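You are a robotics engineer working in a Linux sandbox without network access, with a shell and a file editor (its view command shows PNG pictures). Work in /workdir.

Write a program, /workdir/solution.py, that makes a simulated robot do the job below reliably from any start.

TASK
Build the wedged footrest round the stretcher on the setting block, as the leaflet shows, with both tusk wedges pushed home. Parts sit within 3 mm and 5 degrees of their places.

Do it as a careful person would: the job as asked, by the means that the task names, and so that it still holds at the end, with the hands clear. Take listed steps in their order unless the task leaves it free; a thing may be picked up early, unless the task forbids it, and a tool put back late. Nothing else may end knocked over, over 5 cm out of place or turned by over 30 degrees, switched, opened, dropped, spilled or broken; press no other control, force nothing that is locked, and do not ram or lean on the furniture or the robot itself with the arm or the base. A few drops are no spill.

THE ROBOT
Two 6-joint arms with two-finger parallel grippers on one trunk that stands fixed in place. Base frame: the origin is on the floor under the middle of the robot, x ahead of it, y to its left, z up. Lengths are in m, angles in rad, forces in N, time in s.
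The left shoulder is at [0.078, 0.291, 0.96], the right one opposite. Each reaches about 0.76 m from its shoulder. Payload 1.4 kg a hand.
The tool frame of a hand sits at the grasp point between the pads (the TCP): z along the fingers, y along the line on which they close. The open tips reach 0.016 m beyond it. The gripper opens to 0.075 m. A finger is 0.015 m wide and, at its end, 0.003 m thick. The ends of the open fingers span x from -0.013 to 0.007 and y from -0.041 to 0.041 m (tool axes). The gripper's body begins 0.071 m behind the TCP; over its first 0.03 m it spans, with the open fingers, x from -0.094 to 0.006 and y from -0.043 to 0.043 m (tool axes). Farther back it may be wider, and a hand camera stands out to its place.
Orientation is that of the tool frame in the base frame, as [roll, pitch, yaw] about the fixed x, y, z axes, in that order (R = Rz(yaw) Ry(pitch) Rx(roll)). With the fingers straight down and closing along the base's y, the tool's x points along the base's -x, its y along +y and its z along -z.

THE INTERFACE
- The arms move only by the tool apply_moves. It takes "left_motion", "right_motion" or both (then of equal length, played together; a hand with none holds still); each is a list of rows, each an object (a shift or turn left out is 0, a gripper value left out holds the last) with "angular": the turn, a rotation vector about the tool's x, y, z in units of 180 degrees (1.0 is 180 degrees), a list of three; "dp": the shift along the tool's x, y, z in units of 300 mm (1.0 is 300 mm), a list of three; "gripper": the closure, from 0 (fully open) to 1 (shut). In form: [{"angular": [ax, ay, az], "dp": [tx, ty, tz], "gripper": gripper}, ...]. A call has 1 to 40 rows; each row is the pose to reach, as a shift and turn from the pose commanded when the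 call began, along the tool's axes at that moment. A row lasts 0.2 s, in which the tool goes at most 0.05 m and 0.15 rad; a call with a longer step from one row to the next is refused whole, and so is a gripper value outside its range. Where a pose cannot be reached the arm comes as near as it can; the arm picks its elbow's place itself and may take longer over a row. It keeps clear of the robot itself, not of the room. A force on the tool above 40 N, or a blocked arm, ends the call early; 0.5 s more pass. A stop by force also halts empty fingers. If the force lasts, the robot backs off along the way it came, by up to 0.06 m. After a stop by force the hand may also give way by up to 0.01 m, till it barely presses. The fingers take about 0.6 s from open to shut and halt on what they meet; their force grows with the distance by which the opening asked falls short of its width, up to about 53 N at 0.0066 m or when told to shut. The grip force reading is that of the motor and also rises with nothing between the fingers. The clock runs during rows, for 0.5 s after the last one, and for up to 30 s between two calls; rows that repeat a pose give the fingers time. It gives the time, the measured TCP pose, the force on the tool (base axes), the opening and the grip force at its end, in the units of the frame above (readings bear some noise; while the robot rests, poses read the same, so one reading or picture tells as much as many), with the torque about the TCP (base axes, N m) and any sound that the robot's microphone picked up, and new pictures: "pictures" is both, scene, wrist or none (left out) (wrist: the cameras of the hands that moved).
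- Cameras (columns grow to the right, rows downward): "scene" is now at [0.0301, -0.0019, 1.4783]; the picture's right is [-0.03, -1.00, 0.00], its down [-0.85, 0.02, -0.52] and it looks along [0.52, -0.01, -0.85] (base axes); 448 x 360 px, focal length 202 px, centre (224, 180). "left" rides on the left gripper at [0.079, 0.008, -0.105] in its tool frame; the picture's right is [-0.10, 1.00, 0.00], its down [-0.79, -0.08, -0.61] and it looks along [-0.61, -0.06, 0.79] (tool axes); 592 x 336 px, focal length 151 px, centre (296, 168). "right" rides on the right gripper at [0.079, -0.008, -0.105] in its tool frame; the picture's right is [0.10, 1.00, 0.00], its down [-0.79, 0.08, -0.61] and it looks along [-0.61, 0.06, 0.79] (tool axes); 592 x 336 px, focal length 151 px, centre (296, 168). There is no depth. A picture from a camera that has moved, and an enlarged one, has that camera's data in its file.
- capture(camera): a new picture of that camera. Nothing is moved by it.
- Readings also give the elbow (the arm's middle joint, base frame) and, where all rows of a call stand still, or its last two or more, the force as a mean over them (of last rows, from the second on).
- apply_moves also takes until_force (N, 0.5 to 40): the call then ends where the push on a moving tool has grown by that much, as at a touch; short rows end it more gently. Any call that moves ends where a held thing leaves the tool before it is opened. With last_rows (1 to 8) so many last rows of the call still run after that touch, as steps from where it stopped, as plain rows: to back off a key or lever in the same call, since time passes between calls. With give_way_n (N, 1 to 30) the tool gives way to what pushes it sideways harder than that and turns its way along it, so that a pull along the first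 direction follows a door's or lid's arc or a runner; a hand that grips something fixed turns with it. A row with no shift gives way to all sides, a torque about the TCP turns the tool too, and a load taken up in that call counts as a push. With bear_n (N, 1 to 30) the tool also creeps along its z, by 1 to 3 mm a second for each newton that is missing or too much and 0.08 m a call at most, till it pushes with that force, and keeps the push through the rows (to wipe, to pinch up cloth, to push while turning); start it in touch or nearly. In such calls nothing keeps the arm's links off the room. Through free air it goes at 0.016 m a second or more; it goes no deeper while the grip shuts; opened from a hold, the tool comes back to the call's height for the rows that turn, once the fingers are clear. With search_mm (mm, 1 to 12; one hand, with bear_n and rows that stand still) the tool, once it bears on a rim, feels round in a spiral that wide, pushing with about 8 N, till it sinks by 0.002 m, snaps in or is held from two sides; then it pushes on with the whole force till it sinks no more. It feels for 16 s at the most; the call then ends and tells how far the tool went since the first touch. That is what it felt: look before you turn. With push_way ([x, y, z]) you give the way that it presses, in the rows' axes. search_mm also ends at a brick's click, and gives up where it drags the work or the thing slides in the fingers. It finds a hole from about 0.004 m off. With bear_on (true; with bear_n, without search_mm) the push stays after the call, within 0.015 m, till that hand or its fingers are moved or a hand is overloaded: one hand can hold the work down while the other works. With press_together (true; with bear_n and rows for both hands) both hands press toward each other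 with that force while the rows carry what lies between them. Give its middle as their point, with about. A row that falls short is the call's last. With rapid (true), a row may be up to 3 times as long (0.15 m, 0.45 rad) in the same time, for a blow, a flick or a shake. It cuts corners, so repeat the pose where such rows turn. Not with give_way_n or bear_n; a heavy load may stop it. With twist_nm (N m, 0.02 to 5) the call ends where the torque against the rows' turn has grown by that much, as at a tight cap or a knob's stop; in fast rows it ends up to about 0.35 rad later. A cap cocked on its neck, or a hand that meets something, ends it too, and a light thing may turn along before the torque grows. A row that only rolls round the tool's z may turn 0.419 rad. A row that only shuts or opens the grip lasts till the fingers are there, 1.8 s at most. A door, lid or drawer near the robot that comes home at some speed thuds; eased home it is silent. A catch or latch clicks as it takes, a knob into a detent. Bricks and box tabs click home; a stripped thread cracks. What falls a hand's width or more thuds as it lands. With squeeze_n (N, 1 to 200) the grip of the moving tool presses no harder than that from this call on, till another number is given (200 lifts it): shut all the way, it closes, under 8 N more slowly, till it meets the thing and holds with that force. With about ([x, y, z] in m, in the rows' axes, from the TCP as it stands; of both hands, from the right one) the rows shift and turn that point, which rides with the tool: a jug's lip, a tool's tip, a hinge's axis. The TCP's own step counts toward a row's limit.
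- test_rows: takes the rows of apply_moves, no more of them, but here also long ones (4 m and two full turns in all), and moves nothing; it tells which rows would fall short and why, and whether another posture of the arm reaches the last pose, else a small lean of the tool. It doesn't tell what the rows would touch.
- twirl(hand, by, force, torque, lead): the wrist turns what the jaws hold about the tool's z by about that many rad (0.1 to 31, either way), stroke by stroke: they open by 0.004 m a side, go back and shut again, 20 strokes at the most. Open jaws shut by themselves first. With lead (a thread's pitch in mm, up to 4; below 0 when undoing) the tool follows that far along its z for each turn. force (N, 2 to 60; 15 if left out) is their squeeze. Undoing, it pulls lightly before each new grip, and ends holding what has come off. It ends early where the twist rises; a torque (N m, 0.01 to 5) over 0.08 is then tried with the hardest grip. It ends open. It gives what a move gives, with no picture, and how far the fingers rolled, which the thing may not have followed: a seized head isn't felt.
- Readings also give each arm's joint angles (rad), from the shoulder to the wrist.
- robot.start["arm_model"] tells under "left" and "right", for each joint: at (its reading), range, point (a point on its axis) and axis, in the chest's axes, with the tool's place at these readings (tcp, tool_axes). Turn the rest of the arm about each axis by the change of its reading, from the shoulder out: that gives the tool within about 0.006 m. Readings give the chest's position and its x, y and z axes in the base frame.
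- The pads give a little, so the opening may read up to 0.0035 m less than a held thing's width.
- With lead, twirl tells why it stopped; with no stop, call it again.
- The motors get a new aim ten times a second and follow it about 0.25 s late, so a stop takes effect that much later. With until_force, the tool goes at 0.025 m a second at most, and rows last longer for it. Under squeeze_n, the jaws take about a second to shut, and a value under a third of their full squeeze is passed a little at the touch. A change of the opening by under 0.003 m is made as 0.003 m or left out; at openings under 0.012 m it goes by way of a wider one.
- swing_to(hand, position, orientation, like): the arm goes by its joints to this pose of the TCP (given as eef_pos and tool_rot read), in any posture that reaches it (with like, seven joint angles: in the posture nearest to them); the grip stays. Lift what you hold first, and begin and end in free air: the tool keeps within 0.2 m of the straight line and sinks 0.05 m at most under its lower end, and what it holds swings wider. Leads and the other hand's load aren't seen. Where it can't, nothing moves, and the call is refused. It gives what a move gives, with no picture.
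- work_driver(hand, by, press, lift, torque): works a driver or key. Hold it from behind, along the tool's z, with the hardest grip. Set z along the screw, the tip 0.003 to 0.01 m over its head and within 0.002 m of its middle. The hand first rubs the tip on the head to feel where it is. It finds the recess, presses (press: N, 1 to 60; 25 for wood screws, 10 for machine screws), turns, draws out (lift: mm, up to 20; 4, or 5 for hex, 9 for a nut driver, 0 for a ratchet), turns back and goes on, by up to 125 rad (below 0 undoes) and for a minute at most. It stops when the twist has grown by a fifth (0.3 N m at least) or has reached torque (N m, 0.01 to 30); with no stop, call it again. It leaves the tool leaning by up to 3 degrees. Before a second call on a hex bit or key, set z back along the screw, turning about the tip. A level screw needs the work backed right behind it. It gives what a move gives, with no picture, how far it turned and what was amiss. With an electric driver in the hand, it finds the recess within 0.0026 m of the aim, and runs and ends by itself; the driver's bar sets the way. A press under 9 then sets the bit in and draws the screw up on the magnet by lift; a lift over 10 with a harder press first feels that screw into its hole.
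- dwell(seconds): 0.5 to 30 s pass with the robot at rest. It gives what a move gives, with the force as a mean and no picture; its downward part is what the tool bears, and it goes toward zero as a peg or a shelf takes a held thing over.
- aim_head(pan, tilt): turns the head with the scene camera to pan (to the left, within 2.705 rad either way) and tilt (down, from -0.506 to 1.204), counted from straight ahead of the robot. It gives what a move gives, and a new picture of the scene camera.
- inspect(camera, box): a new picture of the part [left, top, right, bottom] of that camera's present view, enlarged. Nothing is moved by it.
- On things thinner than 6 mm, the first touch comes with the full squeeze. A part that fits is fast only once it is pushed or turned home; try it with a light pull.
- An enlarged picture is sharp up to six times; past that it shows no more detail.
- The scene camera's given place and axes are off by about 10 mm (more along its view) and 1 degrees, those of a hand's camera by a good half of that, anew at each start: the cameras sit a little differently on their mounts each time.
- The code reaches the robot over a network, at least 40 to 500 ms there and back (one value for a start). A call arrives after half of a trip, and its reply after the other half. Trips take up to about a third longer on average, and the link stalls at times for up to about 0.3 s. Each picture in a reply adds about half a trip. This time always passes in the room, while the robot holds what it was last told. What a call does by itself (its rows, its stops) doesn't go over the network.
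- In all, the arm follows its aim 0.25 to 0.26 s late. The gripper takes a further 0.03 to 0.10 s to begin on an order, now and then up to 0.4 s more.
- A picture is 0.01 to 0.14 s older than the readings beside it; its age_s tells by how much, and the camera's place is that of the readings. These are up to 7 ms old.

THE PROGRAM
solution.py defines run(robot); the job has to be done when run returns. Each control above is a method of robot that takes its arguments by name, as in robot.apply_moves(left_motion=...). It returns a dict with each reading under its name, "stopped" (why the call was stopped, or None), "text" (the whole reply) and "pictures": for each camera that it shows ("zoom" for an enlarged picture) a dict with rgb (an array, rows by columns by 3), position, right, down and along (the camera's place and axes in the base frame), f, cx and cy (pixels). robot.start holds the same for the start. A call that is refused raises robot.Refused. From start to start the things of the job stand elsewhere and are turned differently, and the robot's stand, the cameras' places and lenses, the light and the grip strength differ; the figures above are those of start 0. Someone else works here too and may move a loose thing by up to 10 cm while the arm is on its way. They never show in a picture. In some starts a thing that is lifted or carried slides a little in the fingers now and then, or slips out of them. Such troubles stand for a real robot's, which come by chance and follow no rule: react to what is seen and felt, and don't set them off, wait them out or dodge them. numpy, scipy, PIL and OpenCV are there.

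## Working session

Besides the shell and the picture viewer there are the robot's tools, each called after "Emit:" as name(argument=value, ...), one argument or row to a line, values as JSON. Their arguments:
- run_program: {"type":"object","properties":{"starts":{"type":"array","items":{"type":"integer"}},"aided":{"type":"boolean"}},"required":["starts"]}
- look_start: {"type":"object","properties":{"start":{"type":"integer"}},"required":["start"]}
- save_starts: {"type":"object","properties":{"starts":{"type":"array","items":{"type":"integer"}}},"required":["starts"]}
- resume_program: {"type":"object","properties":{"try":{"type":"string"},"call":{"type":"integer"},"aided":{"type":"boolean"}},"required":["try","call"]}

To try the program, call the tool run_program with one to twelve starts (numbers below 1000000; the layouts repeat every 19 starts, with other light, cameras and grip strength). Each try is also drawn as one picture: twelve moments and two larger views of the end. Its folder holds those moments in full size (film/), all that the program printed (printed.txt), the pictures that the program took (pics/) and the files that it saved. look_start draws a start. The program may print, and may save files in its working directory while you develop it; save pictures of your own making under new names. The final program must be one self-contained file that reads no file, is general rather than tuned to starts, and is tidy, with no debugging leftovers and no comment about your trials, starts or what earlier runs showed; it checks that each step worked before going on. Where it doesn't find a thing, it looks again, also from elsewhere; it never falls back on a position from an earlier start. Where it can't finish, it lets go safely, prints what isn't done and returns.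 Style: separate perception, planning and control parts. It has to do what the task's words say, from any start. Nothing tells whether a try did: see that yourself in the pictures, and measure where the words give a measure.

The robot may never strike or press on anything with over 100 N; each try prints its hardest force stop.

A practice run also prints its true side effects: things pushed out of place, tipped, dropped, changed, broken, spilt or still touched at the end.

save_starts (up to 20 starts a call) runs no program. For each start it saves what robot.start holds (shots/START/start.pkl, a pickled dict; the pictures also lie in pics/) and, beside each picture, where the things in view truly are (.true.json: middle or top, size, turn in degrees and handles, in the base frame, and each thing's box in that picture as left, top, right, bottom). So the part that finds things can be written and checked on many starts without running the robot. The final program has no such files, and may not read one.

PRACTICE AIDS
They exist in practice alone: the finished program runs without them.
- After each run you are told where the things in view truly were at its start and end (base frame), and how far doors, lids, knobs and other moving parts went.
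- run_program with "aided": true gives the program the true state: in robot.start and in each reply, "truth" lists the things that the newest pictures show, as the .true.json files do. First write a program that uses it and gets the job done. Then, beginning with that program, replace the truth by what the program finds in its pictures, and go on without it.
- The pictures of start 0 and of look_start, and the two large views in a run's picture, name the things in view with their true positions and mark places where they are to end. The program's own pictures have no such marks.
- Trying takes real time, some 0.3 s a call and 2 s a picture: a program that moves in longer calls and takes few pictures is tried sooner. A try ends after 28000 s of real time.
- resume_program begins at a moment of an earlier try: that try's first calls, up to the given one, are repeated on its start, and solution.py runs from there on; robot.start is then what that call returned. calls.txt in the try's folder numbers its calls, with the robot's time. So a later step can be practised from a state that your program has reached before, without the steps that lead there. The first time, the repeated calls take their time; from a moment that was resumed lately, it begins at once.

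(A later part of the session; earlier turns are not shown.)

```bash
cd /workdir; cat src/l_arm.py
```

```text
# ======================================================================================
# Control: the soft arms
# ======================================================================================

FULL_OPENING = 75 * MM
POINTING_DOWN = np.diag([-1.0, 1.0, -1.0])
FREE, LEVEL, HELD = np.ones(6), np.array([1, 1, 0, 1, 1, 1]), np.zeros(6)


def hand_turn(yaw, tilt):
    """Fingers down and closing across the yaw; a positive tilt lowers the camera's side of the hand."""
    return rotation(yaw * Z) @ rotation(-tilt * Y) @ POINTING_DOWN


class Trouble(Exception):
    """A step did not go as planned."""


class Arm:
    """An arm's readings, its command, and where its hand truly is.

    The readings are off in a way that the pictures reveal bit by bit. The state that describes it holds
    six joint offsets, a shift and a lean of the arm's foot, and a shift and a turn of the tool.
    """

    STATE_MEAN = np.r_[np.zeros(6), 7 * MM, 0, -2 * MM, np.zeros(8)]
    STATE_SPREAD = np.r_[np.array([1.0, 1.2, 1.2, 2.0, 1.6, 3.5]) * DEG, np.array([12, 11, 4]) * MM,
                         np.array([0.3, 0.5]) * DEG, np.array([1.5, 1.0, 2.0]) * MM, np.full(3, 0.4 * DEG)]
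    SAG = np.array([0, 1.1, 0.5, 3.3, 7.5, 0]) * DEG
    STIFFNESS = np.array([80, 80, 80, 14, 12, 12])
    SHAKE = np.array([9, 16, -13, 14, 12, 10]) * 1e-3
    HAND_MIDDLE = np.array([-0.035, 0, -0.09, 1])

    def __init__(self, start, side):
        self.side, self.sign = side, 1 if side == "left" else -1
        self.chain = Chain(start, side)
        self.state, self.covariance = self.STATE_MEAN.copy(), np.diag(self.STATE_SPREAD ** 2)
        self.given_mount = inverse(self.chain.start_tool) @ camera_pose(start["pictures"][side])
        self.hand = Frame(np.eye(4), PALM)
        self.camera = Frame(self.given_mount, CAMERA, self.hand)
        self.fingers = {sign: Frame(np.eye(4), shape, self.hand) for sign, shape in FINGERS.items()}
        self.links = [Frame(np.eye(4), shape) for shape in (UPPER_ARM, FOREARM, WRIST)]
        self.rest, self.rest_place, self.lag = np.zeros(6), np.zeros(3), np.zeros(6)
        self.held, self.origin = None, None
        self.read(start)
        self.command, self.anchored = self.reading, False

    def read(self, reply):
        turn = Rotation.from_euler("xyz", reply[self.side + "_tool_rot"]).as_matrix()
        self.opening = reply[self.side + "_grip_width"]
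        self.force = np.array(reply[self.side + "_wrist_force"])
        self.sense(pose(reply[self.side + "_eef_pos"], turn))

    def sense(self, reading):
        self.reading, self.angles = reading, self.chain.solve(reading)[0]
        frames = self.frames(self.angles)
        if np.linalg.norm(frames[6, :3, 3] - self.rest_place) > 0.08:
            self.rest = np.zeros(6)
        self.hand.local = stepped(frames[6], self.rest)
        for link, frame in zip(self.links, frames[1:]):
            link.local = frame
        for sign, finger in self.fingers.items():
            finger.local = pose(sign * self.opening / 2 * Y)

    def grip_parts(self):
        return [self.hand, *self.fingers.values()]

    def all_parts(self):
        return [*self.grip_parts(), self.camera, *self.links]

    def sag(self, angles):
        points, axes, tool = self.chain.joint_axes(angles)
        return -self.SAG * np.cross(axes, (tool @ self.HAND_MIDDLE)[..., None, :3] - points)[..., 2]

    def errors(self, state):
        """What the state does to the arm's foot and to its tool."""
        foot = turned_about(np.eye(4), self.chain.base[:3, 3], np.r_[state[9:11], 0])
        return shifted(foot, state[6:9]), stepped(np.eye(4), state[11:])

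    def frames(self, angles, state=None):
        """Where the joints and the tool truly are when the angles are read so."""
        state = self.state if state is None else state
        foot, tool = self.errors(state)
        frames = foot @ self.chain.frames(angles + state[:6] + self.sag(angles))
        frames[..., 6, :, :] = frames[..., 6, :, :] @ tool
        return frames

    def angles_for(self, tools):
        """The angles to be read when the tool truly is at these poses, and their room."""
        foot, tool = self.errors(self.state)
        true_angles, room = self.chain.solve(inverse(foot) @ tools @ inverse(tool))
        angles = true_angles - self.state[:6]
        for _ in range(2):
            angles = true_angles - self.state[:6] - self.sag(angles)
        return angles, np.minimum(self.chain.room(angles), np.where(room < 0, room, 1))

    def expect(self, slack):
        """Put the hand where the state says; returns its spread and how that ties in with the state."""
        self.hand.local, self.rest = self.frames(self.angles)[6], np.zeros(6)
        gain = np.array([difference(self.frames(self.angles, self.state + 1e-4 * way)[6], self.hand.local)
                         for way in np.eye(len(self.state))]).T / 1e-4
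        play = slack * spread(0.7, 0.16, about=-0.08 * self.hand.local[:3, 2])
        columns = np.linalg.cholesky(gain @ self.covariance @ gain.T + play @ play.T)
        return columns, np.linalg.solve(columns, gain @ self.covariance).T

    def learn(self, fit, ties):
        """Take over what a fit found out about the hand's place."""
        part, seen = fit.part_of(self.hand), self.hand.local
        if ties is not None:
            self.state = self.state + ties @ fit.state[part]
            self.covariance = self.covariance - ties @ (np.eye(6) - fit.covariance[part, part]) @ ties.T
            self.covariance += np.diag((0.015 * self.STATE_SPREAD) ** 2)
        self.rest, self.rest_place = difference(seen, self.frames(self.angles)[6]), seen[:3, 3]

    def aim(self, tool, force=np.zeros(3)):
        """The command that brings the tool truly to this pose, while what it holds pushes with the force."""
        angles = self.angles_for(stepped(tool, -self.rest))[0]
        lever = tool[:3, :3] @ (self.held.local[:3, 3] if self.held else 16 * MM * Z)
        force = force + (self.held.kind.weight * Z if self.held else 0)
        angles = angles + self.chain.jacobian(angles).T @ np.r_[force, np.cross(lever, force)] / self.STIFFNESS
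        return self.within_reach(stepped(self.chain.tool(angles), self.lag))

    def within_reach(self, command):
        low, high = self.chain.ranges.T
        return self.chain.tool(np.clip(self.chain.solve(command)[0], low + 0.02, high - 0.02))

    def miss(self, tool):
        """How far sideways the fingertips, or the lower corners of what they hold, are from their aim."""
        points = apply(self.held.local, self.held.shape.box_corners()[::2]) if self.held else np.array([16 * MM * Z])
        return np.linalg.norm((apply(tool, points) - apply(self.hand.world, points))[:, :2], axis=1).max()


class Rig:
    """The link to the robot. Poses handed to it are true ones unless they are called commands."""

    ROWS, FADE = 40, 5

    def __init__(self, robot):
        self.robot = robot
        self.arms, self.trunk = [Arm(robot.start, side) for side in ("left", "right")], Frame(np.eye(4), TRUNK)

    def other(self, arm):
        return self.arms[arm is self.arms[0]]

    def call(self, name, **arguments):
        try:
            reply = getattr(self.robot, name)(**arguments)
        except self.robot.Refused as refusal:
            raise Trouble(f"{name} was refused: {refusal}") from refusal
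        if "left_eef_pos" in reply:
            for arm in self.arms:
                arm.read(reply)
        return reply

    def anchor(self, arm):
        """Make the command known exactly, by giving it once as a whole pose."""
        arm.command = arm.within_reach(arm.command)
        like = np.zeros(7)
        like[Chain.READINGS] = (arm.chain.solve(arm.command)[0] - arm.chain.zeros) * arm.chain.signs
        self.call("swing_to", hand=arm.side, position=arm.command[:3, 3].tolist(), like=like.tolist(),
                  orientation=Rotation.from_matrix(arm.command[:3, :3]).as_euler("xyz").tolist())
        arm.anchored = True

    def play(self, commands, opening=None, **options):
        """Run the arms through their lists of commands, one to a row."""
        count = max(map(len, commands.values()))
        for first in range(0, count, self.ROWS):
            motions = {}
            for arm, way in commands.items():
                way = (list(way) + [way[-1]] * count)[first:min(first + self.ROWS, count)]
                steps = inverse(arm.command) @ np.array(way)
                motions[arm.side + "_motion"] = [
                    {"dp": (step[:3, 3] / 0.3).tolist(), "angular": (rotation_vector(step[:3, :3]) / np.pi).tolist(),
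                     **({} if opening is None else {"gripper": float(np.clip(1 - opening / FULL_OPENING, 0, 1))})}
                    for step in steps]
            reply = self.call("apply_moves", **motions, **options)
            short = "out of reach" in reply["text"]
            for arm, way in commands.items():
                arm.command = way[min(first + self.ROWS, len(way)) - 1]
                if reply["stopped"] or short:
                    arm.command, arm.anchored = arm.reading, False
            if reply["stopped"] or short:
                raise Trouble(reply["stopped"] or "the arm fell short of its aim")

    def set_opening(self, arms, opening):
        self.play({arm: [arm.command] * 2 for arm in arms}, opening)

    def glide(self, commands, stride, shake=0.0):
        """Straight to the commands, by stride (m) a row at most.

        A shake of the joints, which dies away at the end, keeps their friction from bending the way.
        """
        steps = [difference(command, arm.command) for arm, command in commands.items()]
        count = int(max(max(np.linalg.norm(step[:3]) / stride, np.linalg.norm(step[3:]) / min(0.1, 6 * stride))
                        for step in steps)) + 1
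        sizes = np.r_[np.ones(count), np.linspace(1, 0.3, self.FADE), 0] if shake else np.zeros(count + 1)
        offsets = np.outer(shake * sizes * (-1) ** np.arange(len(sizes)), Arm.SHAKE)
        ways = {arm: between(arm.command, command, count) + [command] * (len(sizes) - count)
                for arm, command in commands.items()}
        self.play({arm: arm.chain.tool(arm.chain.solve(np.array(way))[0] + offsets) for arm, way in ways.items()})

    def move(self, tools, stride=8 * MM, free=FREE, forces=None, shake=0.0):
        """Straight to the tool poses. Along the free axes, what an arm falls short is made up for next time."""
        self.glide({arm: arm.aim(tool, *([forces[arm]] if forces else [])) for arm, tool in tools.items()}, stride, shake)
        limit = np.r_[np.full(3, 15 * MM), np.full(3, 3 * DEG)]
        for arm, tool in tools.items():
            arm.lag = np.clip(arm.lag + 0.6 * free * difference(tool, arm.hand.world), -limit, limit)

    def travel(self, routes, opening=None):
        """Through lists of joint angles, starting and ending gently."""
        commands = {}
        for arm, route in routes.items():
            if not arm.anchored:
                with contextlib.suppress(Trouble):
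                    self.anchor(arm)
            corners = [arm.chain.solve(arm.command)[0], *route]
            fine = np.vstack([np.linspace(start, end, 30) for start, end in zip(corners, corners[1:])])
            tools = arm.chain.tool(fine)
            steps = np.array([difference(end, start) for start, end in zip(tools, tools[1:])])
            pace = np.maximum(np.linalg.norm(steps[:, :3], axis=1) / 0.044, np.linalg.norm(steps[:, 3:], axis=1) / 0.135)
            rows = np.r_[0, np.cumsum(pace + 1e-6)] * (1.0 if arm.held is None else 1.4)
            count = int(rows[-1]) + 3
            speeds = np.minimum(np.minimum(np.arange(count), np.arange(count)[::-1]) + 1, 3)
            marks = np.cumsum(speeds) / speeds.sum() * rows[-1]
            commands[arm] = list(arm.chain.tool(np.array([np.interp(marks, rows, joint) for joint in fine.T]).T))
            arm.lag = np.zeros(6)
        self.play(commands, opening)
```

```bash
cd /workdir; cat src/m_eyes.py
```

```text
# ======================================================================================
# Perception: looking at the bench
# ======================================================================================

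def corners_of(*things):
    return np.vstack([apply(thing.world, thing.shape.box_corners()) for thing in things])


class Bench:
    """The things on the table, as far as they are known. Fitted parts ride on the stretcher."""

    def __init__(self):
        self.stretcher, self.holder = Part(STRETCHER, NOWHERE), Part(HOLDER, NOWHERE)
        self.parts = [self.stretcher, self.holder, *(Part(kind, NOWHERE) for kind in (LEG, RAIL, TREAD) * 2),
                      *(Part(PEG, place, self.holder) for place in IN_HOLDER[PEG]),
                      *(Part(WEDGE, place, self.holder) for place in IN_HOLDER[WEDGE][:2])]
        self.block = Frame(np.eye(4), BLOCK, self.stretcher)
        self.leaflets, self.table, self.holder_home = [], None, None

    def missing(self):
        return [part for part in self.parts if part.parent is None and part.local[2, 3] < 0]

    def loose(self, kind):
        return [part for part in self.parts if part.kind is kind and not part.rides_on(self.stretcher)]

    def fitted(self, kind):
        return [part for part in self.parts if part.kind is kind and part.parent is self.stretcher]

    def with_riders(self, base):
        return [part for part in self.parts if part.rides_on(base)]

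    def things(self):
        return [*self.parts, self.block, *self.leaflets]

    def misfit(self, part, place):
        """How far the part is off a place given in the stretcher's axes: the distance and the angle."""
        local = inverse(self.stretcher.world) @ part.world
        steps = np.array([difference(local @ symmetry, place) for symmetry in part.kind.symmetries])
        if part.kind is PEG:
            return np.linalg.norm(steps[0, :3]), np.arccos(min(1, abs(local[2, 2])))
        return np.linalg.norm(steps[0, :3]), np.linalg.norm(steps[:, 3:], axis=1).min()

    def occupant(self, seat):
        """The part that is in this seat, well or badly, or None."""
        place = place_of(*seat)
        return next((part for part in self.parts if part.kind is seat[0]
                     and np.all(np.abs(apply(inverse(self.stretcher.world @ place), part.world[:3, 3]))
                                < np.array([52 if part.kind is LEG else 15, 12, 35]) * MM)), None)

    def height_in(self, seat):
        """How far the part in this seat stands over its place."""
        return self.stray_of(seat, place_of(*seat)[:3, 3])[2]

    def is_done(self, seat):
        part = self.occupant(seat)
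        if part is None or part.parent is not self.stretcher:
            return False
        sunk = min(self.height_in(seat), 0) if part.kind is WEDGE else 0
        distance, angle = self.misfit(part, shifted(place_of(*seat), sunk * Z))
        return distance < 2.5 * MM and angle < 5 * DEG

    def is_engaged(self, part):
        """Whether the part is some way down in a seat."""
        return any(self.occupant(seat) is part and self.height_in(seat) < part.kind.gates[-1] - 5 * MM for seat in SEATS)

    def open_seats(self, kind=None):
        return [seat for seat in SEATS if kind in (None, seat[0]) and not self.is_done(seat)]

    def stray_of(self, seat, point):
        """How far a point of the part in this seat is from where it belongs, in the stretcher's axes."""
        place, part = place_of(*seat), self.occupant(seat)
        if part is None:
            raise Trouble(f"a {seat[0].name} has left its place")
        local = inverse(self.stretcher.world) @ part.world
        local = max(local @ part.kind.symmetries, key=lambda local: np.trace(inverse(place) @ local))
        return apply(local @ inverse(place), point) - point

    def entry(self, seat, height):
        """The step from a part's place to where it best meets the parts that take it, as these really stand."""
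        kind, end, side = seat
        if kind is WEDGE:
            gap = end * self.stray_of((LEG, end, 0), np.array([end * 110, 0, 10]) * MM)[0]
            return np.r_[end * (gap + 4.2 * MM * np.clip(height / kind.gates[0], 0, 1)) / 2, np.zeros(5)]
        ends = [end] if end else SIGNS
        across, up = {PEG: (35, 61), RAIL: (52.5, 61), TREAD: (35, 79)}[kind]
        strays = np.array([self.stray_of((PEG, at, side) if kind is TREAD else (LEG, at, 0),
                                         np.array([at * 100, side * across, up]) * MM) for at in ends])
        return np.r_[strays[:, :2].mean(axis=0), 0, 0, 0, (strays[0, 1] - strays[-1, 1]) / 0.2]


class Eyes:
    """Takes pictures and corrects, by them, where the hands and the parts are thought to be."""

    SURE, FEW = 0.8, 8

    def __init__(self, rig, bench):
        self.rig, self.bench = rig, bench
        self.samples = dict(rig.robot.start["pictures"])
        self.head = Frame(camera_pose(self.samples["scene"]))

    def enlarge(self, name, centre, zoom):
        """A picture of the named camera, enlarged round a pixel of its whole view."""
        whole = np.array(self.samples[name]["rgb"].shape[1::-1])
        size = np.round(whole / np.clip(zoom, 1, 6))
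        corner = np.round(np.clip(np.array(centre) - size / 2, 0, whole - size))
        box = [int(value) for value in (*corner, *(corner + size))]
        return self.rig.call("inspect", camera=name, box=box)["pictures"]["zoom"]

    def view_of(self, arm, points, border=12):
        """A view that holds the points, through the arm's camera or, with no arm, the scene camera."""
        name, camera = ("scene", self.head) if arm is None else (arm.side, arm.camera)
        whole = View(self.samples[name], camera)
        pixels = np.clip(whole.project(points)[0], 0, whole.size)
        zoom = (whole.size / (np.ptp(pixels, axis=0) + 2 * border)).min()
        return self.view_at(arm, (pixels.min(axis=0) + pixels.max(axis=0)) / 2, zoom)

    def view_at(self, arm, centre, zoom):
        screens = [frame for other in self.rig.arms for frame in (other.grip_parts() if other is arm else other.all_parts())]
        if arm is None:
            return View(self.enlarge("scene", centre, zoom), self.head, screens)
        return View(self.enlarge(arm.side, centre, zoom), arm.camera, [*screens, self.rig.trunk])

    def calibrate(self, arm):
        """Find how the hand's camera sits, from the open fingers."""
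        view = View(self.enlarge(arm.side, (296, 200), 2), arm.camera)
        Fit([view], arm.fingers.values(), {arm.camera: spread(6, 0.6)}).explore([arm.camera]).refine()

    def aim_head(self):
        self.samples["scene"] = self.rig.call("aim_head", pan=0.0, tilt=1.05)["pictures"]["scene"]
        self.head.local = camera_pose(self.samples["scene"])

    def map_table(self, arm=None):
        """A map of the table through the scene camera or through an arm's camera."""
        if arm is None:
            tiles = [self.view_of(None, np.array(list(itertools.product(xs, (y, y + 0.33), (TABLE, 0.8)))), 3)
                     for xs in ((0.15, 0.46), (0.46, 0.8)) for y in (-0.66, -0.33, 0, 0.33)]
        else:
            tiles = [self.view_at(arm, centre, 2) for centre in itertools.product((148, 444), (84, 252))]
        whole = self.view_at(arm, (0, 0), 1)
        for view in (whole, *tiles):
            view.screens = [Frame(screen.world, screen.shape) for screen in view.screens]
            view.camera = self.head if arm is None else Frame(arm.camera.world)
        return TableMap(whole, tiles)

    def level_head(self, table):
        """All parts lie flat on the table, which tells the scene camera's true height and tilt."""
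        unknowns = {part: spread((15, 15, 0), (0, 0, 1.5)) for part in self.bench.parts if part.parent is None}
        for _ in range(3):
            Fit(table.tiles, self.bench.parts, {**unknowns, self.head: spread((4, 4, 12), (1, 1, 0.4))}).refine((6, 4, 3))
            self.review(table, unknowns)
        return TableMap(table.whole, table.tiles)

    def review(self, table, parts):
        """Seek each part, with its riders, near its place on the map; returns those that don't show there."""
        missing = []
        for part in parts:
            fit = Fit(table.tiles, self.bench.with_riders(part), {part: self.spread_of(part, 3)}, self.bench.things())
            share, points = fit.explore([part], 600).refine((5, 3)).support()
            if share < self.SURE and points >= self.FEW:
                fit.undo()
                missing.append(part)
        return missing

    def along_block(self, parts):
        """Where the parts are along the block, by the scene camera alone, which has not moved since the start."""
        block = self.bench.block.world
        things = [thing for part in parts for thing in self.bench.with_riders(part)]
        unknowns = {part: spread((3, 1.5, 0.5), 0.4, (part.local @ inverse(part.world) @ block)[:3, :3]) for part in parts}
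        fit = Fit([self.view_of(None, corners_of(*things), 4)], things, unknowns, self.bench.things())
        for part in parts:
            fit.explore([part])
        fit.refine()
        places = np.array([apply(inverse(block), part.world[:3, 3])[0] for part in parts])
        self.last = fit
        fit.undo()
        return places

    def spread_of(self, part, loose=1.0):
        """How far the part may be from where it is thought to be."""
        if part.kind is STRETCHER:
            return spread((1.5 * loose, loose ** 0.5, 0), (0, 0, 0.5 * loose ** 0.5), part.world[:3, :3])
        if part.parent is None:
            return loose * spread((1.5, 1.5, 0), (0, 0, 0.7 * (part.kind is not PEG)))
        if isinstance(part.parent, Part):
            turns = (1.5, 1.5, 0) if part.kind is PEG else 1.5 if part.kind is WEDGE else 0.4
            return np.hstack([spread(0.6 * np.array([loose ** 0.5, loose ** 0.5, loose]), 0), spread(0, turns) * loose ** 0.7])
        shifts, turns = (0.8 * loose, 0.3, 0.8 * loose), (0.6, 1.0 * loose, 0.4 * (part.kind is not PEG))
        return spread(shifts, turns, about=-part.local[:3, 3])

    def look(self, arm, focus, close=(), doubts=None, slack=1.0, scene=False):
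        """Look through the arm's camera at the focus points, and closer at each set of close points.

        doubts tells for some parts how many times looser than usual their places are. If they don't show
        there, they are sought farther off. Returns those of them that are not found, and other parts on the
        table that are plainly gone.
        """
        doubts = {**({arm.held: 1} if arm.held else {}), **(doubts or {})}
        columns, ties = arm.expect(slack)
        unsure = np.linalg.norm(columns[:3]) > 4 * MM
        views = [self.view_of(arm, focus, 300 if unsure else 25)] + [self.view_of(None, focus, 6) for _ in range(scene)]
        parts = [part for part in self.bench.parts
                 if part in doubts or any(len(view.edges_of(part, [], 20)) > 2 for view in views)]
        fixed = {arm.hand: columns, **({self.head: spread(2, 0.1)} if scene else {})}
        fit = self.match(views, fixed, parts, doubts)
        if close:
            views += [self.view_of(arm, points) for points in close]
            fit.refine()

        def weak(least):
            return [part for part in doubts if fit.support(part)[0] < least and fit.support(part)[1] >= self.FEW]

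        def better(cameras, doubts, judged):
            state = fit.state
            fit.undo()
            other = self.match(views, cameras, parts, doubts)
            if sum(other.support(part)[0] - fit.support(part)[0] for part in judged) > 0.04:
                return other
            fit.set(state)
            return fit

        if fit.support()[0] < self.SURE:
            fit = better({**fixed, arm.hand: 2.5 * columns}, doubts, [None])
            fixed = {frame: fit.unknowns[frame] for frame in fixed}
        for widening, enough in ((1.6, 0.95), (3, 0.92), (8, 0.87), (20, self.SURE)):
            if weak(enough):
                fit = better(fixed, {**doubts, **{part: widening * doubts[part] for part in weak(enough)}}, doubts)
        lost = weak(self.SURE - 0.1) + [part for part in parts if part.parent is None and part not in doubts
                                        and fit.support(part)[0] < 0.45 and fit.support(part)[1] > 40]
        self.last = fit
        if fit.support()[0] < 0.6:
            fit.undo()
            return lost or parts
        if scene:
            self.head.local = fit.starts[self.head]
        arm.learn(fit, ties if slack <= 1 and fit.unknowns[arm.hand] is columns and not lost else None)
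        return lost

    def match(self, views, cameras, parts, doubts):
        """Fit the cameras' carriers and the parts to the views."""
        unknowns = {**cameras, **{part: self.spread_of(part, doubts.get(part, 1)) for part in parts}}
        fit = Fit(views, parts, unknowns, self.bench.things())
        fit.explore(list(cameras)[:1] + [part for part in doubts if part.parent is None and doubts[part] < 5])
        for part in doubts:
            if doubts[part] > 1 and (part.parent is not None or doubts[part] >= 5):
                fit.explore([part])
        return fit.refine()
```

```bash
cd /workdir; cat src/p_plan.py
```

```text
# ======================================================================================
# Planning: grips and ways
# ======================================================================================

PAD = 8 * MM
TRAVEL_HEIGHT = 0.905
LEAST_ROOM = 0.08
TAKE_LEANS = np.array([0, 6, -6, 12, -12, 18, -18, 24, -24]) * DEG
LEG_RUN = 60 * MM
LEG_WAY = Shape(grain=50).add_box((-10, 74), (-68, 68), (-70, 60))


def grips_of(kind):
    """All the tool's poses on a part of this kind, in the part's axes, and how far off the best hold each is."""
    yaw = 0 if kind.across is Y else np.pi / 2
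    grips = [pose(hold, hand_turn(yaw + flip, tilt)) @ pose(-PAD * Z) for hold in kind.holds
             for flip in ([0, np.pi] if kind.turns == 1 else [0]) for tilt in np.arange(-90, 91, 10) * DEG]
    grips = np.array(grips)
    return grips, np.linalg.norm((grips @ pose(PAD * Z))[:, :3, 3] - kind.holds[0], axis=1)


def fill_in(corners, stride=12 * MM):
    """The poses along straight ways from corner to corner."""
    poses = list(corners[:1])
    for start, end in zip(corners, corners[1:]):
        poses += between(start, end, int(np.linalg.norm(end[:3, 3] - start[:3, 3]) / stride) + 1)
    return np.array(poses)


class Move:
    """How a part gets to a goal: by which arm and grip, and by which shifts it leaves its place.

    For the arm to reach so far, the hand may have to lean about the part's long axis: then take differs
    from grip (both are in the part's axes), or the part arrives turned by lean.
    """

    def __init__(self, part, arm, goal, take=None, grip=None, way_out=None, lean=0 * X, cost=0.0):
        self.part, self.arm, self.goal, self.take, self.grip = part, arm, goal, take, grip
        self.way_out, self.lean, self.cost = way_out, lean, cost
        self.base, self.place, self.seat, self.gates, self.drop, self.aside = None, goal, None, (), 0.0, 0 * X

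    def into(self, base, seat=None, drop=0.0, aside=0 * X):
        """The goal is a drop over a seat on the stretcher or over a hole in the peg holder, not on the table.

        The part comes down to its first gate so far aside.
        """
        self.base, self.seat, self.drop, self.aside, self.cost = base, seat, drop, aside, self.cost + 100 * drop
        self.place = shifted(inverse(base.world) @ self.goal, -drop * Z)
        self.gates = self.part.kind.gates if seat else [13 * MM]
        return self

    def is_awkward(self):
        return np.linalg.norm(self.lean) > 7 * DEG or abs(self.grip[0, 3]) > 90 * MM or self.drop > 6 * MM


class Planner:
    def __init__(self, rig, bench):
        self.rig, self.bench = rig, bench

    def hand_gap(self, arm, angles, opening, things):
        """For each set of angles, how much room the arm has beyond a margin that grows away from the fingertips."""
        frames = arm.frames(angles)
        hand = np.vstack([PALM.skin, apply(arm.camera.local, CAMERA.skin),
                          *(shape.skin + sign * opening / 2 * Y for sign, shape in FINGERS.items())])
        links = [apply(frames[:, index], link.shape.skin) for index, link in enumerate(arm.links, 1)]
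        points = np.concatenate([apply(frames[:, 6], hand), *links[1:]], axis=1)
        margins = np.full(points.shape[1], 12 * MM)
        margins[:len(hand)] = 1.2 * MM + 0.04 * (16 * MM - hand[:, 2])
        room = np.minimum(gaps(points, things), points[..., 2] - TABLE) - margins
        return np.minimum(room.min(axis=1), self.body_gap(arm, angles, hand[len(PALM.skin)::3]))

    def body_gap(self, arm, angles, points):
        """How far points of the hand stay from the trunk and the upper arm, as the robot itself reckons it."""
        frames = arm.chain.frames(angles)
        local = apply(np.linalg.inv(frames[:, 1]) @ frames[:, 6], points)
        from_arm = np.linalg.norm(local - np.clip(local[..., 2:], 0, arm.chain.lengths[1]) * Z, axis=-1) - 55 * MM
        return np.minimum(gaps(apply(frames[:, 6], points), [self.rig.trunk]), from_arm).min(axis=1)

    def climb(self, arm, tool, shifts, top=TRAVEL_HEIGHT):
        """The tool's corners through the shifts and then up to the top, drawn in as far as the arm needs."""
        corners = [tool] + [shifted(tool, shift) for shift in shifts]
        inward = unit((arm.chain.base[:3, 3] - tool[:3, 3]) * (1, 1, 0))
        up = max(top - corners[-1][2, 3], 20 * MM) * Z
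        tops = np.array([shifted(corners[-1], up + pull * inward) for pull in np.arange(0, 0.1, 0.01)])
        return corners + [tops[np.argmax(arm.angles_for(tops)[1] > LEAST_ROOM)]]

    def is_clear(self, arm, corners, opening, things):
        angles, room = arm.angles_for(fill_in(corners))
        return room.min() > LEAST_ROOM and self.hand_gap(arm, angles, opening, things).min() > 0

    def ways_out(self, part, things):
        """The shifts by which the part can leave its place: straight up, or first aside."""
        load = np.vstack([apply(other.world, other.shape.skin) for other in self.bench.with_riders(part)])
        things = [thing for thing in things if not thing.rides_on(part) and thing is not part.parent]
        needed = min(3 * MM, gaps(load, things).min() - 0.5 * MM)
        height = (30 if part.parent is None else 40) * MM * Z

        def room(shifts):
            return gaps(load + shifts[:, None], things, 12 * MM).min(axis=1)

        rises = np.outer(np.arange(0, 100, 8) * MM, Z)
        if room(rises).min() > needed:
            return [[height]]
        ways = []
        for angle in np.arange(16) * np.pi / 8:
            for aside in np.outer(np.arange(15, 240, 15) * MM, rotation(angle * Z) @ part.world[:3, 0]) + 4 * MM * Z:
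                if room(aside[None])[0] < needed:
                    break
                above = room(aside + rises)
                if above.min() > needed and above[4:].min() > 8 * MM:
                    ways.append([4 * MM * Z, aside, aside + height])
                    break
        return sorted(ways, key=lambda way: np.linalg.norm(way[-1]))

    def plan(self, part, goal, way_in, arms=None, things=None, leans=(0,), stays=False):
        """The handiest move of the part to the goal pose among the things, or None. One that stays is not lifted."""
        kind, start, count = part.kind, part.world, len(part.kind.symmetries)
        things = self.bench.things() if things is None else things
        others = [thing for thing in things if not thing.rides_on(part)]
        grips, off_centre = grips_of(kind)
        take_leans = TAKE_LEANS if kind in (RAIL, TREAD) else (0,)
        options = []
        for arm in arms or self.rig.arms:
            takes, take_costs = self.stances(arm, start, kind, grips, take_leans, 30 * MM)
            gives, give_costs = self.stances(arm, goal, kind, grips, leans, way_in[-1][2])
            sight = gaps((grips @ arm.camera.local)[:, :3, 3], [Frame(np.eye(4), kind.shape)])
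            blinded = np.where(sight < 18 * MM, np.inf, 25 * (40 * MM - sight))
            totals = take_costs.min(axis=1) + give_costs.min(axis=1) + off_centre * 25 + blinded
            options += [(totals[index], arm, grips[index], takes[index], take_costs[index], gives[index], give_costs[index])
                        for index in np.flatnonzero(np.isfinite(totals))]
        ways_out = self.ways_out(part, things) if options and not stays else [[30 * MM * Z]]

        def handy(arm, tools, costs, opening, obstacles):
            ranked = np.argsort(costs)[:min(14, np.isfinite(costs).sum())]
            return ranked[self.hand_gap(arm, arm.angles_for(tools[ranked])[0], opening, obstacles) > 0]

        best, least = None, np.inf
        for total, arm, grip, takes, take_costs, gives, give_costs in sorted(options, key=lambda option: option[0]):
            if total > least - 0.05 or not ways_out:
                break
            take_options = handy(arm, takes, take_costs, kind.opening, things)
            give = next((index for index in (handy(arm, gives, give_costs, kind.width + 6 * MM, others) if len(take_options) else ())
                         if self.is_clear(arm, self.climb(arm, gives[index], way_in), kind.width, others)
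                         and self.is_clear(arm, self.climb(arm, gives[index], [20 * MM * Z]), kind.width + 6 * MM, others)),
                        None)
            take, way_out = next(((index, way) for index in (() if give is None else take_options)
                                  if self.is_clear(arm, self.climb(arm, takes[index], [30 * MM * Z]), kind.opening, things)
                                  for way in ways_out
                                  if self.is_clear(arm, self.climb(arm, takes[index], way), kind.width, others)), (None, None))
            cost = np.inf if take is None else total + take_costs[take] - take_costs.min() + give_costs[give] - give_costs.min()
            if cost < least:
                own, other = kind.symmetries[take % count], kind.symmetries[give % count]
                best, least = Move(part, arm, goal @ other @ inverse(own), inverse(start) @ takes[take], own @ grip,
                                   way_out, leans[give // count] * goal[:3, 0], cost), cost
        return best

    def stances(self, arm, place, kind, grips, leans, rise):
        """For each grip, the tool's poses on a part at this place, and how awkward each is for the arm."""
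        places = [turned_about(place, place[:3, 3], lean * place[:3, 0]) @ kind.symmetries for lean in leans]
        tools = np.concatenate(places) @ grips[:, None]
        room = np.minimum(arm.angles_for(tools)[1], arm.angles_for(pose(rise * Z) @ tools)[1])
        tilt = np.arctan2(-tools[..., 2, 0], -tools[..., 2, 2])
        costs = np.abs(tilt - 10 * DEG) + 4 * np.maximum(0.4 - room, 0) + 25 * np.repeat(np.abs(leans), len(kind.symmetries))
        costs += 20 * np.maximum(TRUNK.high[0] + 25 * MM - (tools @ arm.camera.local)[..., 0, 3], 0)
        return tools, np.where((room > LEAST_ROOM) & (np.abs(tilt) < 75 * DEG), costs, np.inf)

    def plan_fitting(self, part, seat, things=None):
        """The move that brings a part to the seat or, if it is a leg, before its tenon."""
        kind, stretcher = part.kind, self.bench.stretcher
        goal = stretcher.world @ place_of(*seat)
        if kind is LEG:
            outward = LEG_RUN * goal[:3, 0]
            way_in, stays = [outward, outward + 30 * MM * Z], part is self.bench.occupant(seat)
            move = self.plan(part, goal, way_in, [self.rig.arms[seat[1] > 0]], things, stays=stays)
            return move and move.into(stretcher, seat)
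        leans = np.array([0, 2, 4, 6, 9]) * DEG if kind in (RAIL, TREAD) else (0,)
        aside = 11 * MM * goal[:3, 0] * (kind is WEDGE)
        for drop in kind.drops:
            above = (kind.gates[0] - drop + 12 * MM) * Z
            move = self.plan(part, shifted(goal, drop * Z), [above, above + aside], things=things, leans=leans)
            if move:
                return move.into(stretcher, seat, drop, aside)
        return None

    def plan_press(self, seat):
        """The arm, and its tool's pose on the part, with which the shut fingertips best push it down into its seat."""
        bench, kind, place = self.bench, seat[0], place_of(*seat)
        part, alongs = bench.occupant(seat), {WEDGE: (2, 5), PEG: (0,)}.get(kind, (0, -40, 40, -80, 80))
        points = apply(place, [(along * MM, 0, kind.shape.high[2]) for along in alongs])
        points = apply(bench.stretcher.world, points + bench.stray_of(seat, points))
        yaws = yaw_of(bench.stretcher.world) + np.arange(0, 360, 15) * DEG
        stances = list(itertools.product(points, yaws, np.arange(-10, 51, 10) * DEG))
        tools = np.array([pose(point, hand_turn(yaw, tilt)) @ pose(-16 * MM * Z) for point, yaw, tilt in stances])
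        costs = np.array([abs(tilt) - 100 * point[2] for point, _, tilt in stances])
        others, options = [thing for thing in bench.things() if thing is not part], []
        for arm in self.rig.arms:
            room = np.minimum(*(arm.angles_for(pose(height * Z) @ tools)[1] for height in (-0.06, 0.04)))
            options += [(cost + 4 * max(0.4 - spare, 0), arm, tool)
                        for cost, tool, spare in zip(costs, tools, room) if spare > LEAST_ROOM]
        for _, arm, tool in sorted(options, key=lambda option: option[0]):
            if self.is_clear(arm, self.climb(arm, shifted(tool, -bench.height_in(seat) * Z), [30 * MM * Z]), 3 * MM, others):
                return arm, inverse(part.world) @ tool
        raise Trouble(f"the fingertips do not get at the {part.name}")

    def is_handy(self, part, seat):
        move = self.plan_fitting(part, seat)
        return move is not None and not move.is_awkward()

    def to_come(self, kinds):
        """The parts of these kinds as they will stand in the footrest."""
        return [Frame(place_of(*seat), seat[0].shape, self.bench.stretcher) for seat in SEATS if seat[0] in kinds]

    def site(self):
        """The room that the legs need to slide on."""
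        return [Frame(place_of(LEG, end), LEG_WAY, self.bench.stretcher) for end in SIGNS]

    def can_serve(self, parts, seats):
        """Whether the parts can be shared out so that one can be brought to each seat."""
        possible = functools.cache(lambda part, seat: self.plan_fitting(part, seat) is not None)
        return any(all(map(possible, order, seats)) for order in itertools.permutations(parts))

    def can_take(self, part, things=None):
        leans = TAKE_LEANS if part.kind in (RAIL, TREAD) else (0,)
        return self.plan(part, part.world, [30 * MM * Z], things=things, leans=leans) is not None

    def stays_handy(self, part):
        """Whether the part, or what it holds, can still be taken when the footrest has grown beside it."""
        bench = self.bench
        if part.kind is LEG:
            return self.can_serve(bench.loose(LEG), bench.open_seats(LEG))
        things = [thing for thing in bench.things() if thing not in bench.loose(LEG)]
        if part.kind is not HOLDER:
            return self.can_take(part, things + self.to_come((LEG, WEDGE, RAIL, TREAD)))
        return all(self.can_take(rider, things + self.to_come([LEG] if rider.kind is WEDGE else [LEG, WEDGE, RAIL]))
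                   for rider in bench.with_riders(part) if rider is not part)

    def in_the_way(self, part):
        return gaps(apply(part.world, part.shape.skin), self.site()).min() < 7 * MM

    def free_spots(self, part):
        """Where the part can be left, the nearest first: each a pose and the frame in which it is given.

        Pegs and wedges go into the holder, other parts on the bare table, clear of all things and of the
        site. The peg holder is no part of the footrest, so it gets only as far as a nudge.
        """
        bench, nudge = self.bench, part.kind is HOLDER
        if part.kind in IN_HOLDER:
            taken = [other.local[0, 3] for other in bench.parts if other.parent is bench.holder and other is not part]
            return [(place, bench.holder) for place in IN_HOLDER[part.kind]
                    if all(abs(place[0, 3] - along) > 15 * MM for along in taken)]
        start = bench.holder_home if nudge else part.world
        reach, pitch, turns = (38 * MM, 6 * MM, np.arange(-20, 21, 4)) if nudge else (0.6, 25 * MM, np.arange(-90, 90, 15))
        shifts = np.arange(-(reach // pitch), reach // pitch + 1) * pitch
        steps = np.array([step for step in itertools.product(shifts, shifts, turns * DEG) if np.hypot(*step[:2]) < reach])
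        steps = steps[np.argsort(np.hypot(steps[:, 0], steps[:, 1]) + 0.06 * np.abs(steps[:, 2]))]
        spots = axis_turns(2, steps[:, 2] + yaw_of(start))
        spots[:, :3, 3] = np.c_[start[:2, 3] + steps[:, :2], np.full(len(steps), part.kind.lies_at)]
        outline = np.unique(np.round(part.shape.skin * (1, 1, 0) / (10 * MM)), axis=0, return_index=True)[1]
        points, table = apply(spots, part.shape.skin[outline]), bench.table
        cells = np.clip(np.round(table.cells(points)).astype(int), 0, (len(table.YS) - 1, len(table.XS) - 1))
        on_table = nudge | (table.bare[cells[..., 1], cells[..., 0]].min(axis=1) > 15 * MM)
        spots, points = spots[on_table], points[on_table]
        others = [thing for thing in bench.things() if not thing.rides_on(part)] + self.site()
        others += [] if nudge else self.to_come([TREAD])
        clear = gaps(points, others).min(axis=1) if len(spots) else np.zeros(0)
        margins = (12 * MM, 8 * MM, 4 * MM) if nudge else (30 * MM, 15 * MM)
        return [(spot, None) for least in margins for spot in spots[clear > least]]

    def plan_shift(self, part, good):
        """A move of the part to a free spot, for which good() holds when the part lies there."""
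        tried, apart = [], {HOLDER: 12, PEG: 1, WEDGE: 1}.get(part.kind, 45) * MM
        for spot, base in self.free_spots(part) if self.can_take(part) else ():
            ends = apply(spot, part.shape.box_corners())
            if any(np.abs(ends - other).max() < apart for other in tried):
                continue
            tried.append(ends)
            with part.imagined(spot, base):
                suits, goal = good(), part.world
            move = suits and self.plan(part, goal, [30 * MM * Z])
            if move:
                return move.into(base) if base else move
            if len(tried) > 120:
                break
        return None

    def plan_return(self, arm):
        """A move that leaves the held part where it came from or at another free spot, with the grip as it is."""
        part, origin = arm.held, arm.origin
        others = [thing for thing in self.bench.things() if not thing.rides_on(part)]
        with part.imagined(origin.local, origin.parent):
            spots = self.free_spots(part)[:600]
            if origin.parent is None and part.kind not in IN_HOLDER and not self.in_the_way(part):
                spots.insert(0, (origin.local, None))
        for (spot, base), symmetry in itertools.product(spots, part.kind.symmetries):
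            goal = Frame(spot, parent=base).world @ symmetry
            if self.is_clear(arm, self.climb(arm, goal @ inverse(part.local), [30 * MM * Z]), arm.opening + 8 * MM, others):
                return Move(part, arm, goal).into(base) if base else Move(part, arm, goal)
        raise Trouble(f"there is no spot to put the {part.name} down")

    def room_below(self, arm):
        """How far the hand can sink till what it holds, or the hand itself, meets something."""
        drops = np.arange(0, 0.3, 1.5 * MM)
        points = np.vstack([apply(thing.world, thing.shape.skin) for thing in (arm.held, *arm.grip_parts())])
        points = points - drops[:, None, None] * Z
        things = [thing for thing in self.bench.things() if not thing.rides_on(arm.hand)]
        return drops[np.argmax(np.minimum(gaps(points, things), points[..., 2] - TABLE).min(axis=1) < 0)]

    def lookouts(self, count=4):
        """Arms and tool poses from which their cameras see most of the table that parts hide from the scene camera."""
        table, things, random = self.bench.table, self.bench.things(), np.random.default_rng(0)
        points, options = table.points(TABLE)[table.covered(self.bench.parts, TABLE)][::23], []
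        for arm in self.rig.arms:
            draws = random.uniform((0.25, -0.1, 0.92, -2, -0.3, -0.6), (0.65, 0.5, 1.0, 2, 0.3, 0), (700, 6))
            tools = np.array([pose((x, arm.sign * y, z), rotation(lean * Y) @ hand_turn(yaw, tilt))
                              for x, y, z, yaw, tilt, lean in draws])
            angles, room = arm.angles_for(tools)
            for index in np.flatnonzero(room > 3 * LEAST_ROOM)[:100]:
                camera = tools[index] @ arm.camera.local
                right, down, depth = apply(inverse(camera), points).T
                hidden = np.any([hidden_by(thing, camera[:3, 3], points) for thing in things], axis=0)
                seen = (np.abs(right) < 1.5 * depth) & (-depth < down) & (down < 0) & (depth < 0.4) & ~hidden
                if self.hand_gap(arm, angles[[index]], FULL_OPENING, things)[0] > 15 * MM:
                    options.append((arm, tools[index], seen))
        weights = np.ones(len(points))
        for _ in range(count):
            arm, tool, seen = max(options, key=lambda option: weights @ option[2])
            weights[seen] *= 0.2
            yield arm, tool

    def route(self, arm, tool, opening):
        """Joint angles that lead the arm, with what it holds, to the tool pose."""
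        end, room = arm.angles_for(tool)
        if room < 0:
            raise Trouble(f"the {arm.side} arm does not reach that far")
        held = self.bench.with_riders(arm.hand)
        things = [thing for thing in self.bench.things() if thing not in held] + self.rig.other(arm).all_parts()
        load = [apply(inverse(arm.hand.world) @ part.world, part.shape.skin[::3]) for part in held]

        def slack(vias):
            corners = [arm.angles, *vias, end]
            angles = np.vstack([np.linspace(a, b, int(np.abs(b - a).max() / 0.06) + 2) for a, b in zip(corners, corners[1:])])
            tools = arm.frames(angles)[:, 6]
            free = self.hand_gap(arm, angles, opening, things)
            for skin in load:
                points = apply(tools, skin)
                free = np.minimum(free, np.minimum(gaps(points, [*things, self.rig.trunk]), points[..., 2] - TABLE).min(axis=1))
            way = np.r_[0, np.cumsum(np.linalg.norm(np.diff(tools[:, :3, 3], axis=0), axis=1))]
            wanted = np.minimum(np.minimum(free[0] + 0.1 * way, free[-1] + 0.1 * (way[-1] - way)) - 3 * MM, 18 * MM)
            return (free - wanted).min(), (free - min(free[0], free[-1], 3 * MM)).min()

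        random, best = np.random.default_rng(0), (-np.inf, None)
        ends = arm.frames(np.array([arm.angles, end]))[:, 6]
        for attempt in range(150):
            vias = []
            if attempt:
                shifts = random.uniform((-0.12, -0.06, 0), (0.03, 0.06, 0.14), (2, 3)) * min(1, 0.3 + attempt / 15)
                vias, room = arm.angles_for(np.array([shifted(*pair) for pair in zip(ends, shifts)]))
                if room.min() < LEAST_ROOM:
                    continue
            spare, least = slack(vias)
            if spare >= 0:
                return [*vias, end]
            if least >= -1 * MM and spare > best[0]:
                best = spare, [*vias, end]
        if best[1] is None:
            raise Trouble(f"no free way for the {arm.side} arm")
        return best[1]
```

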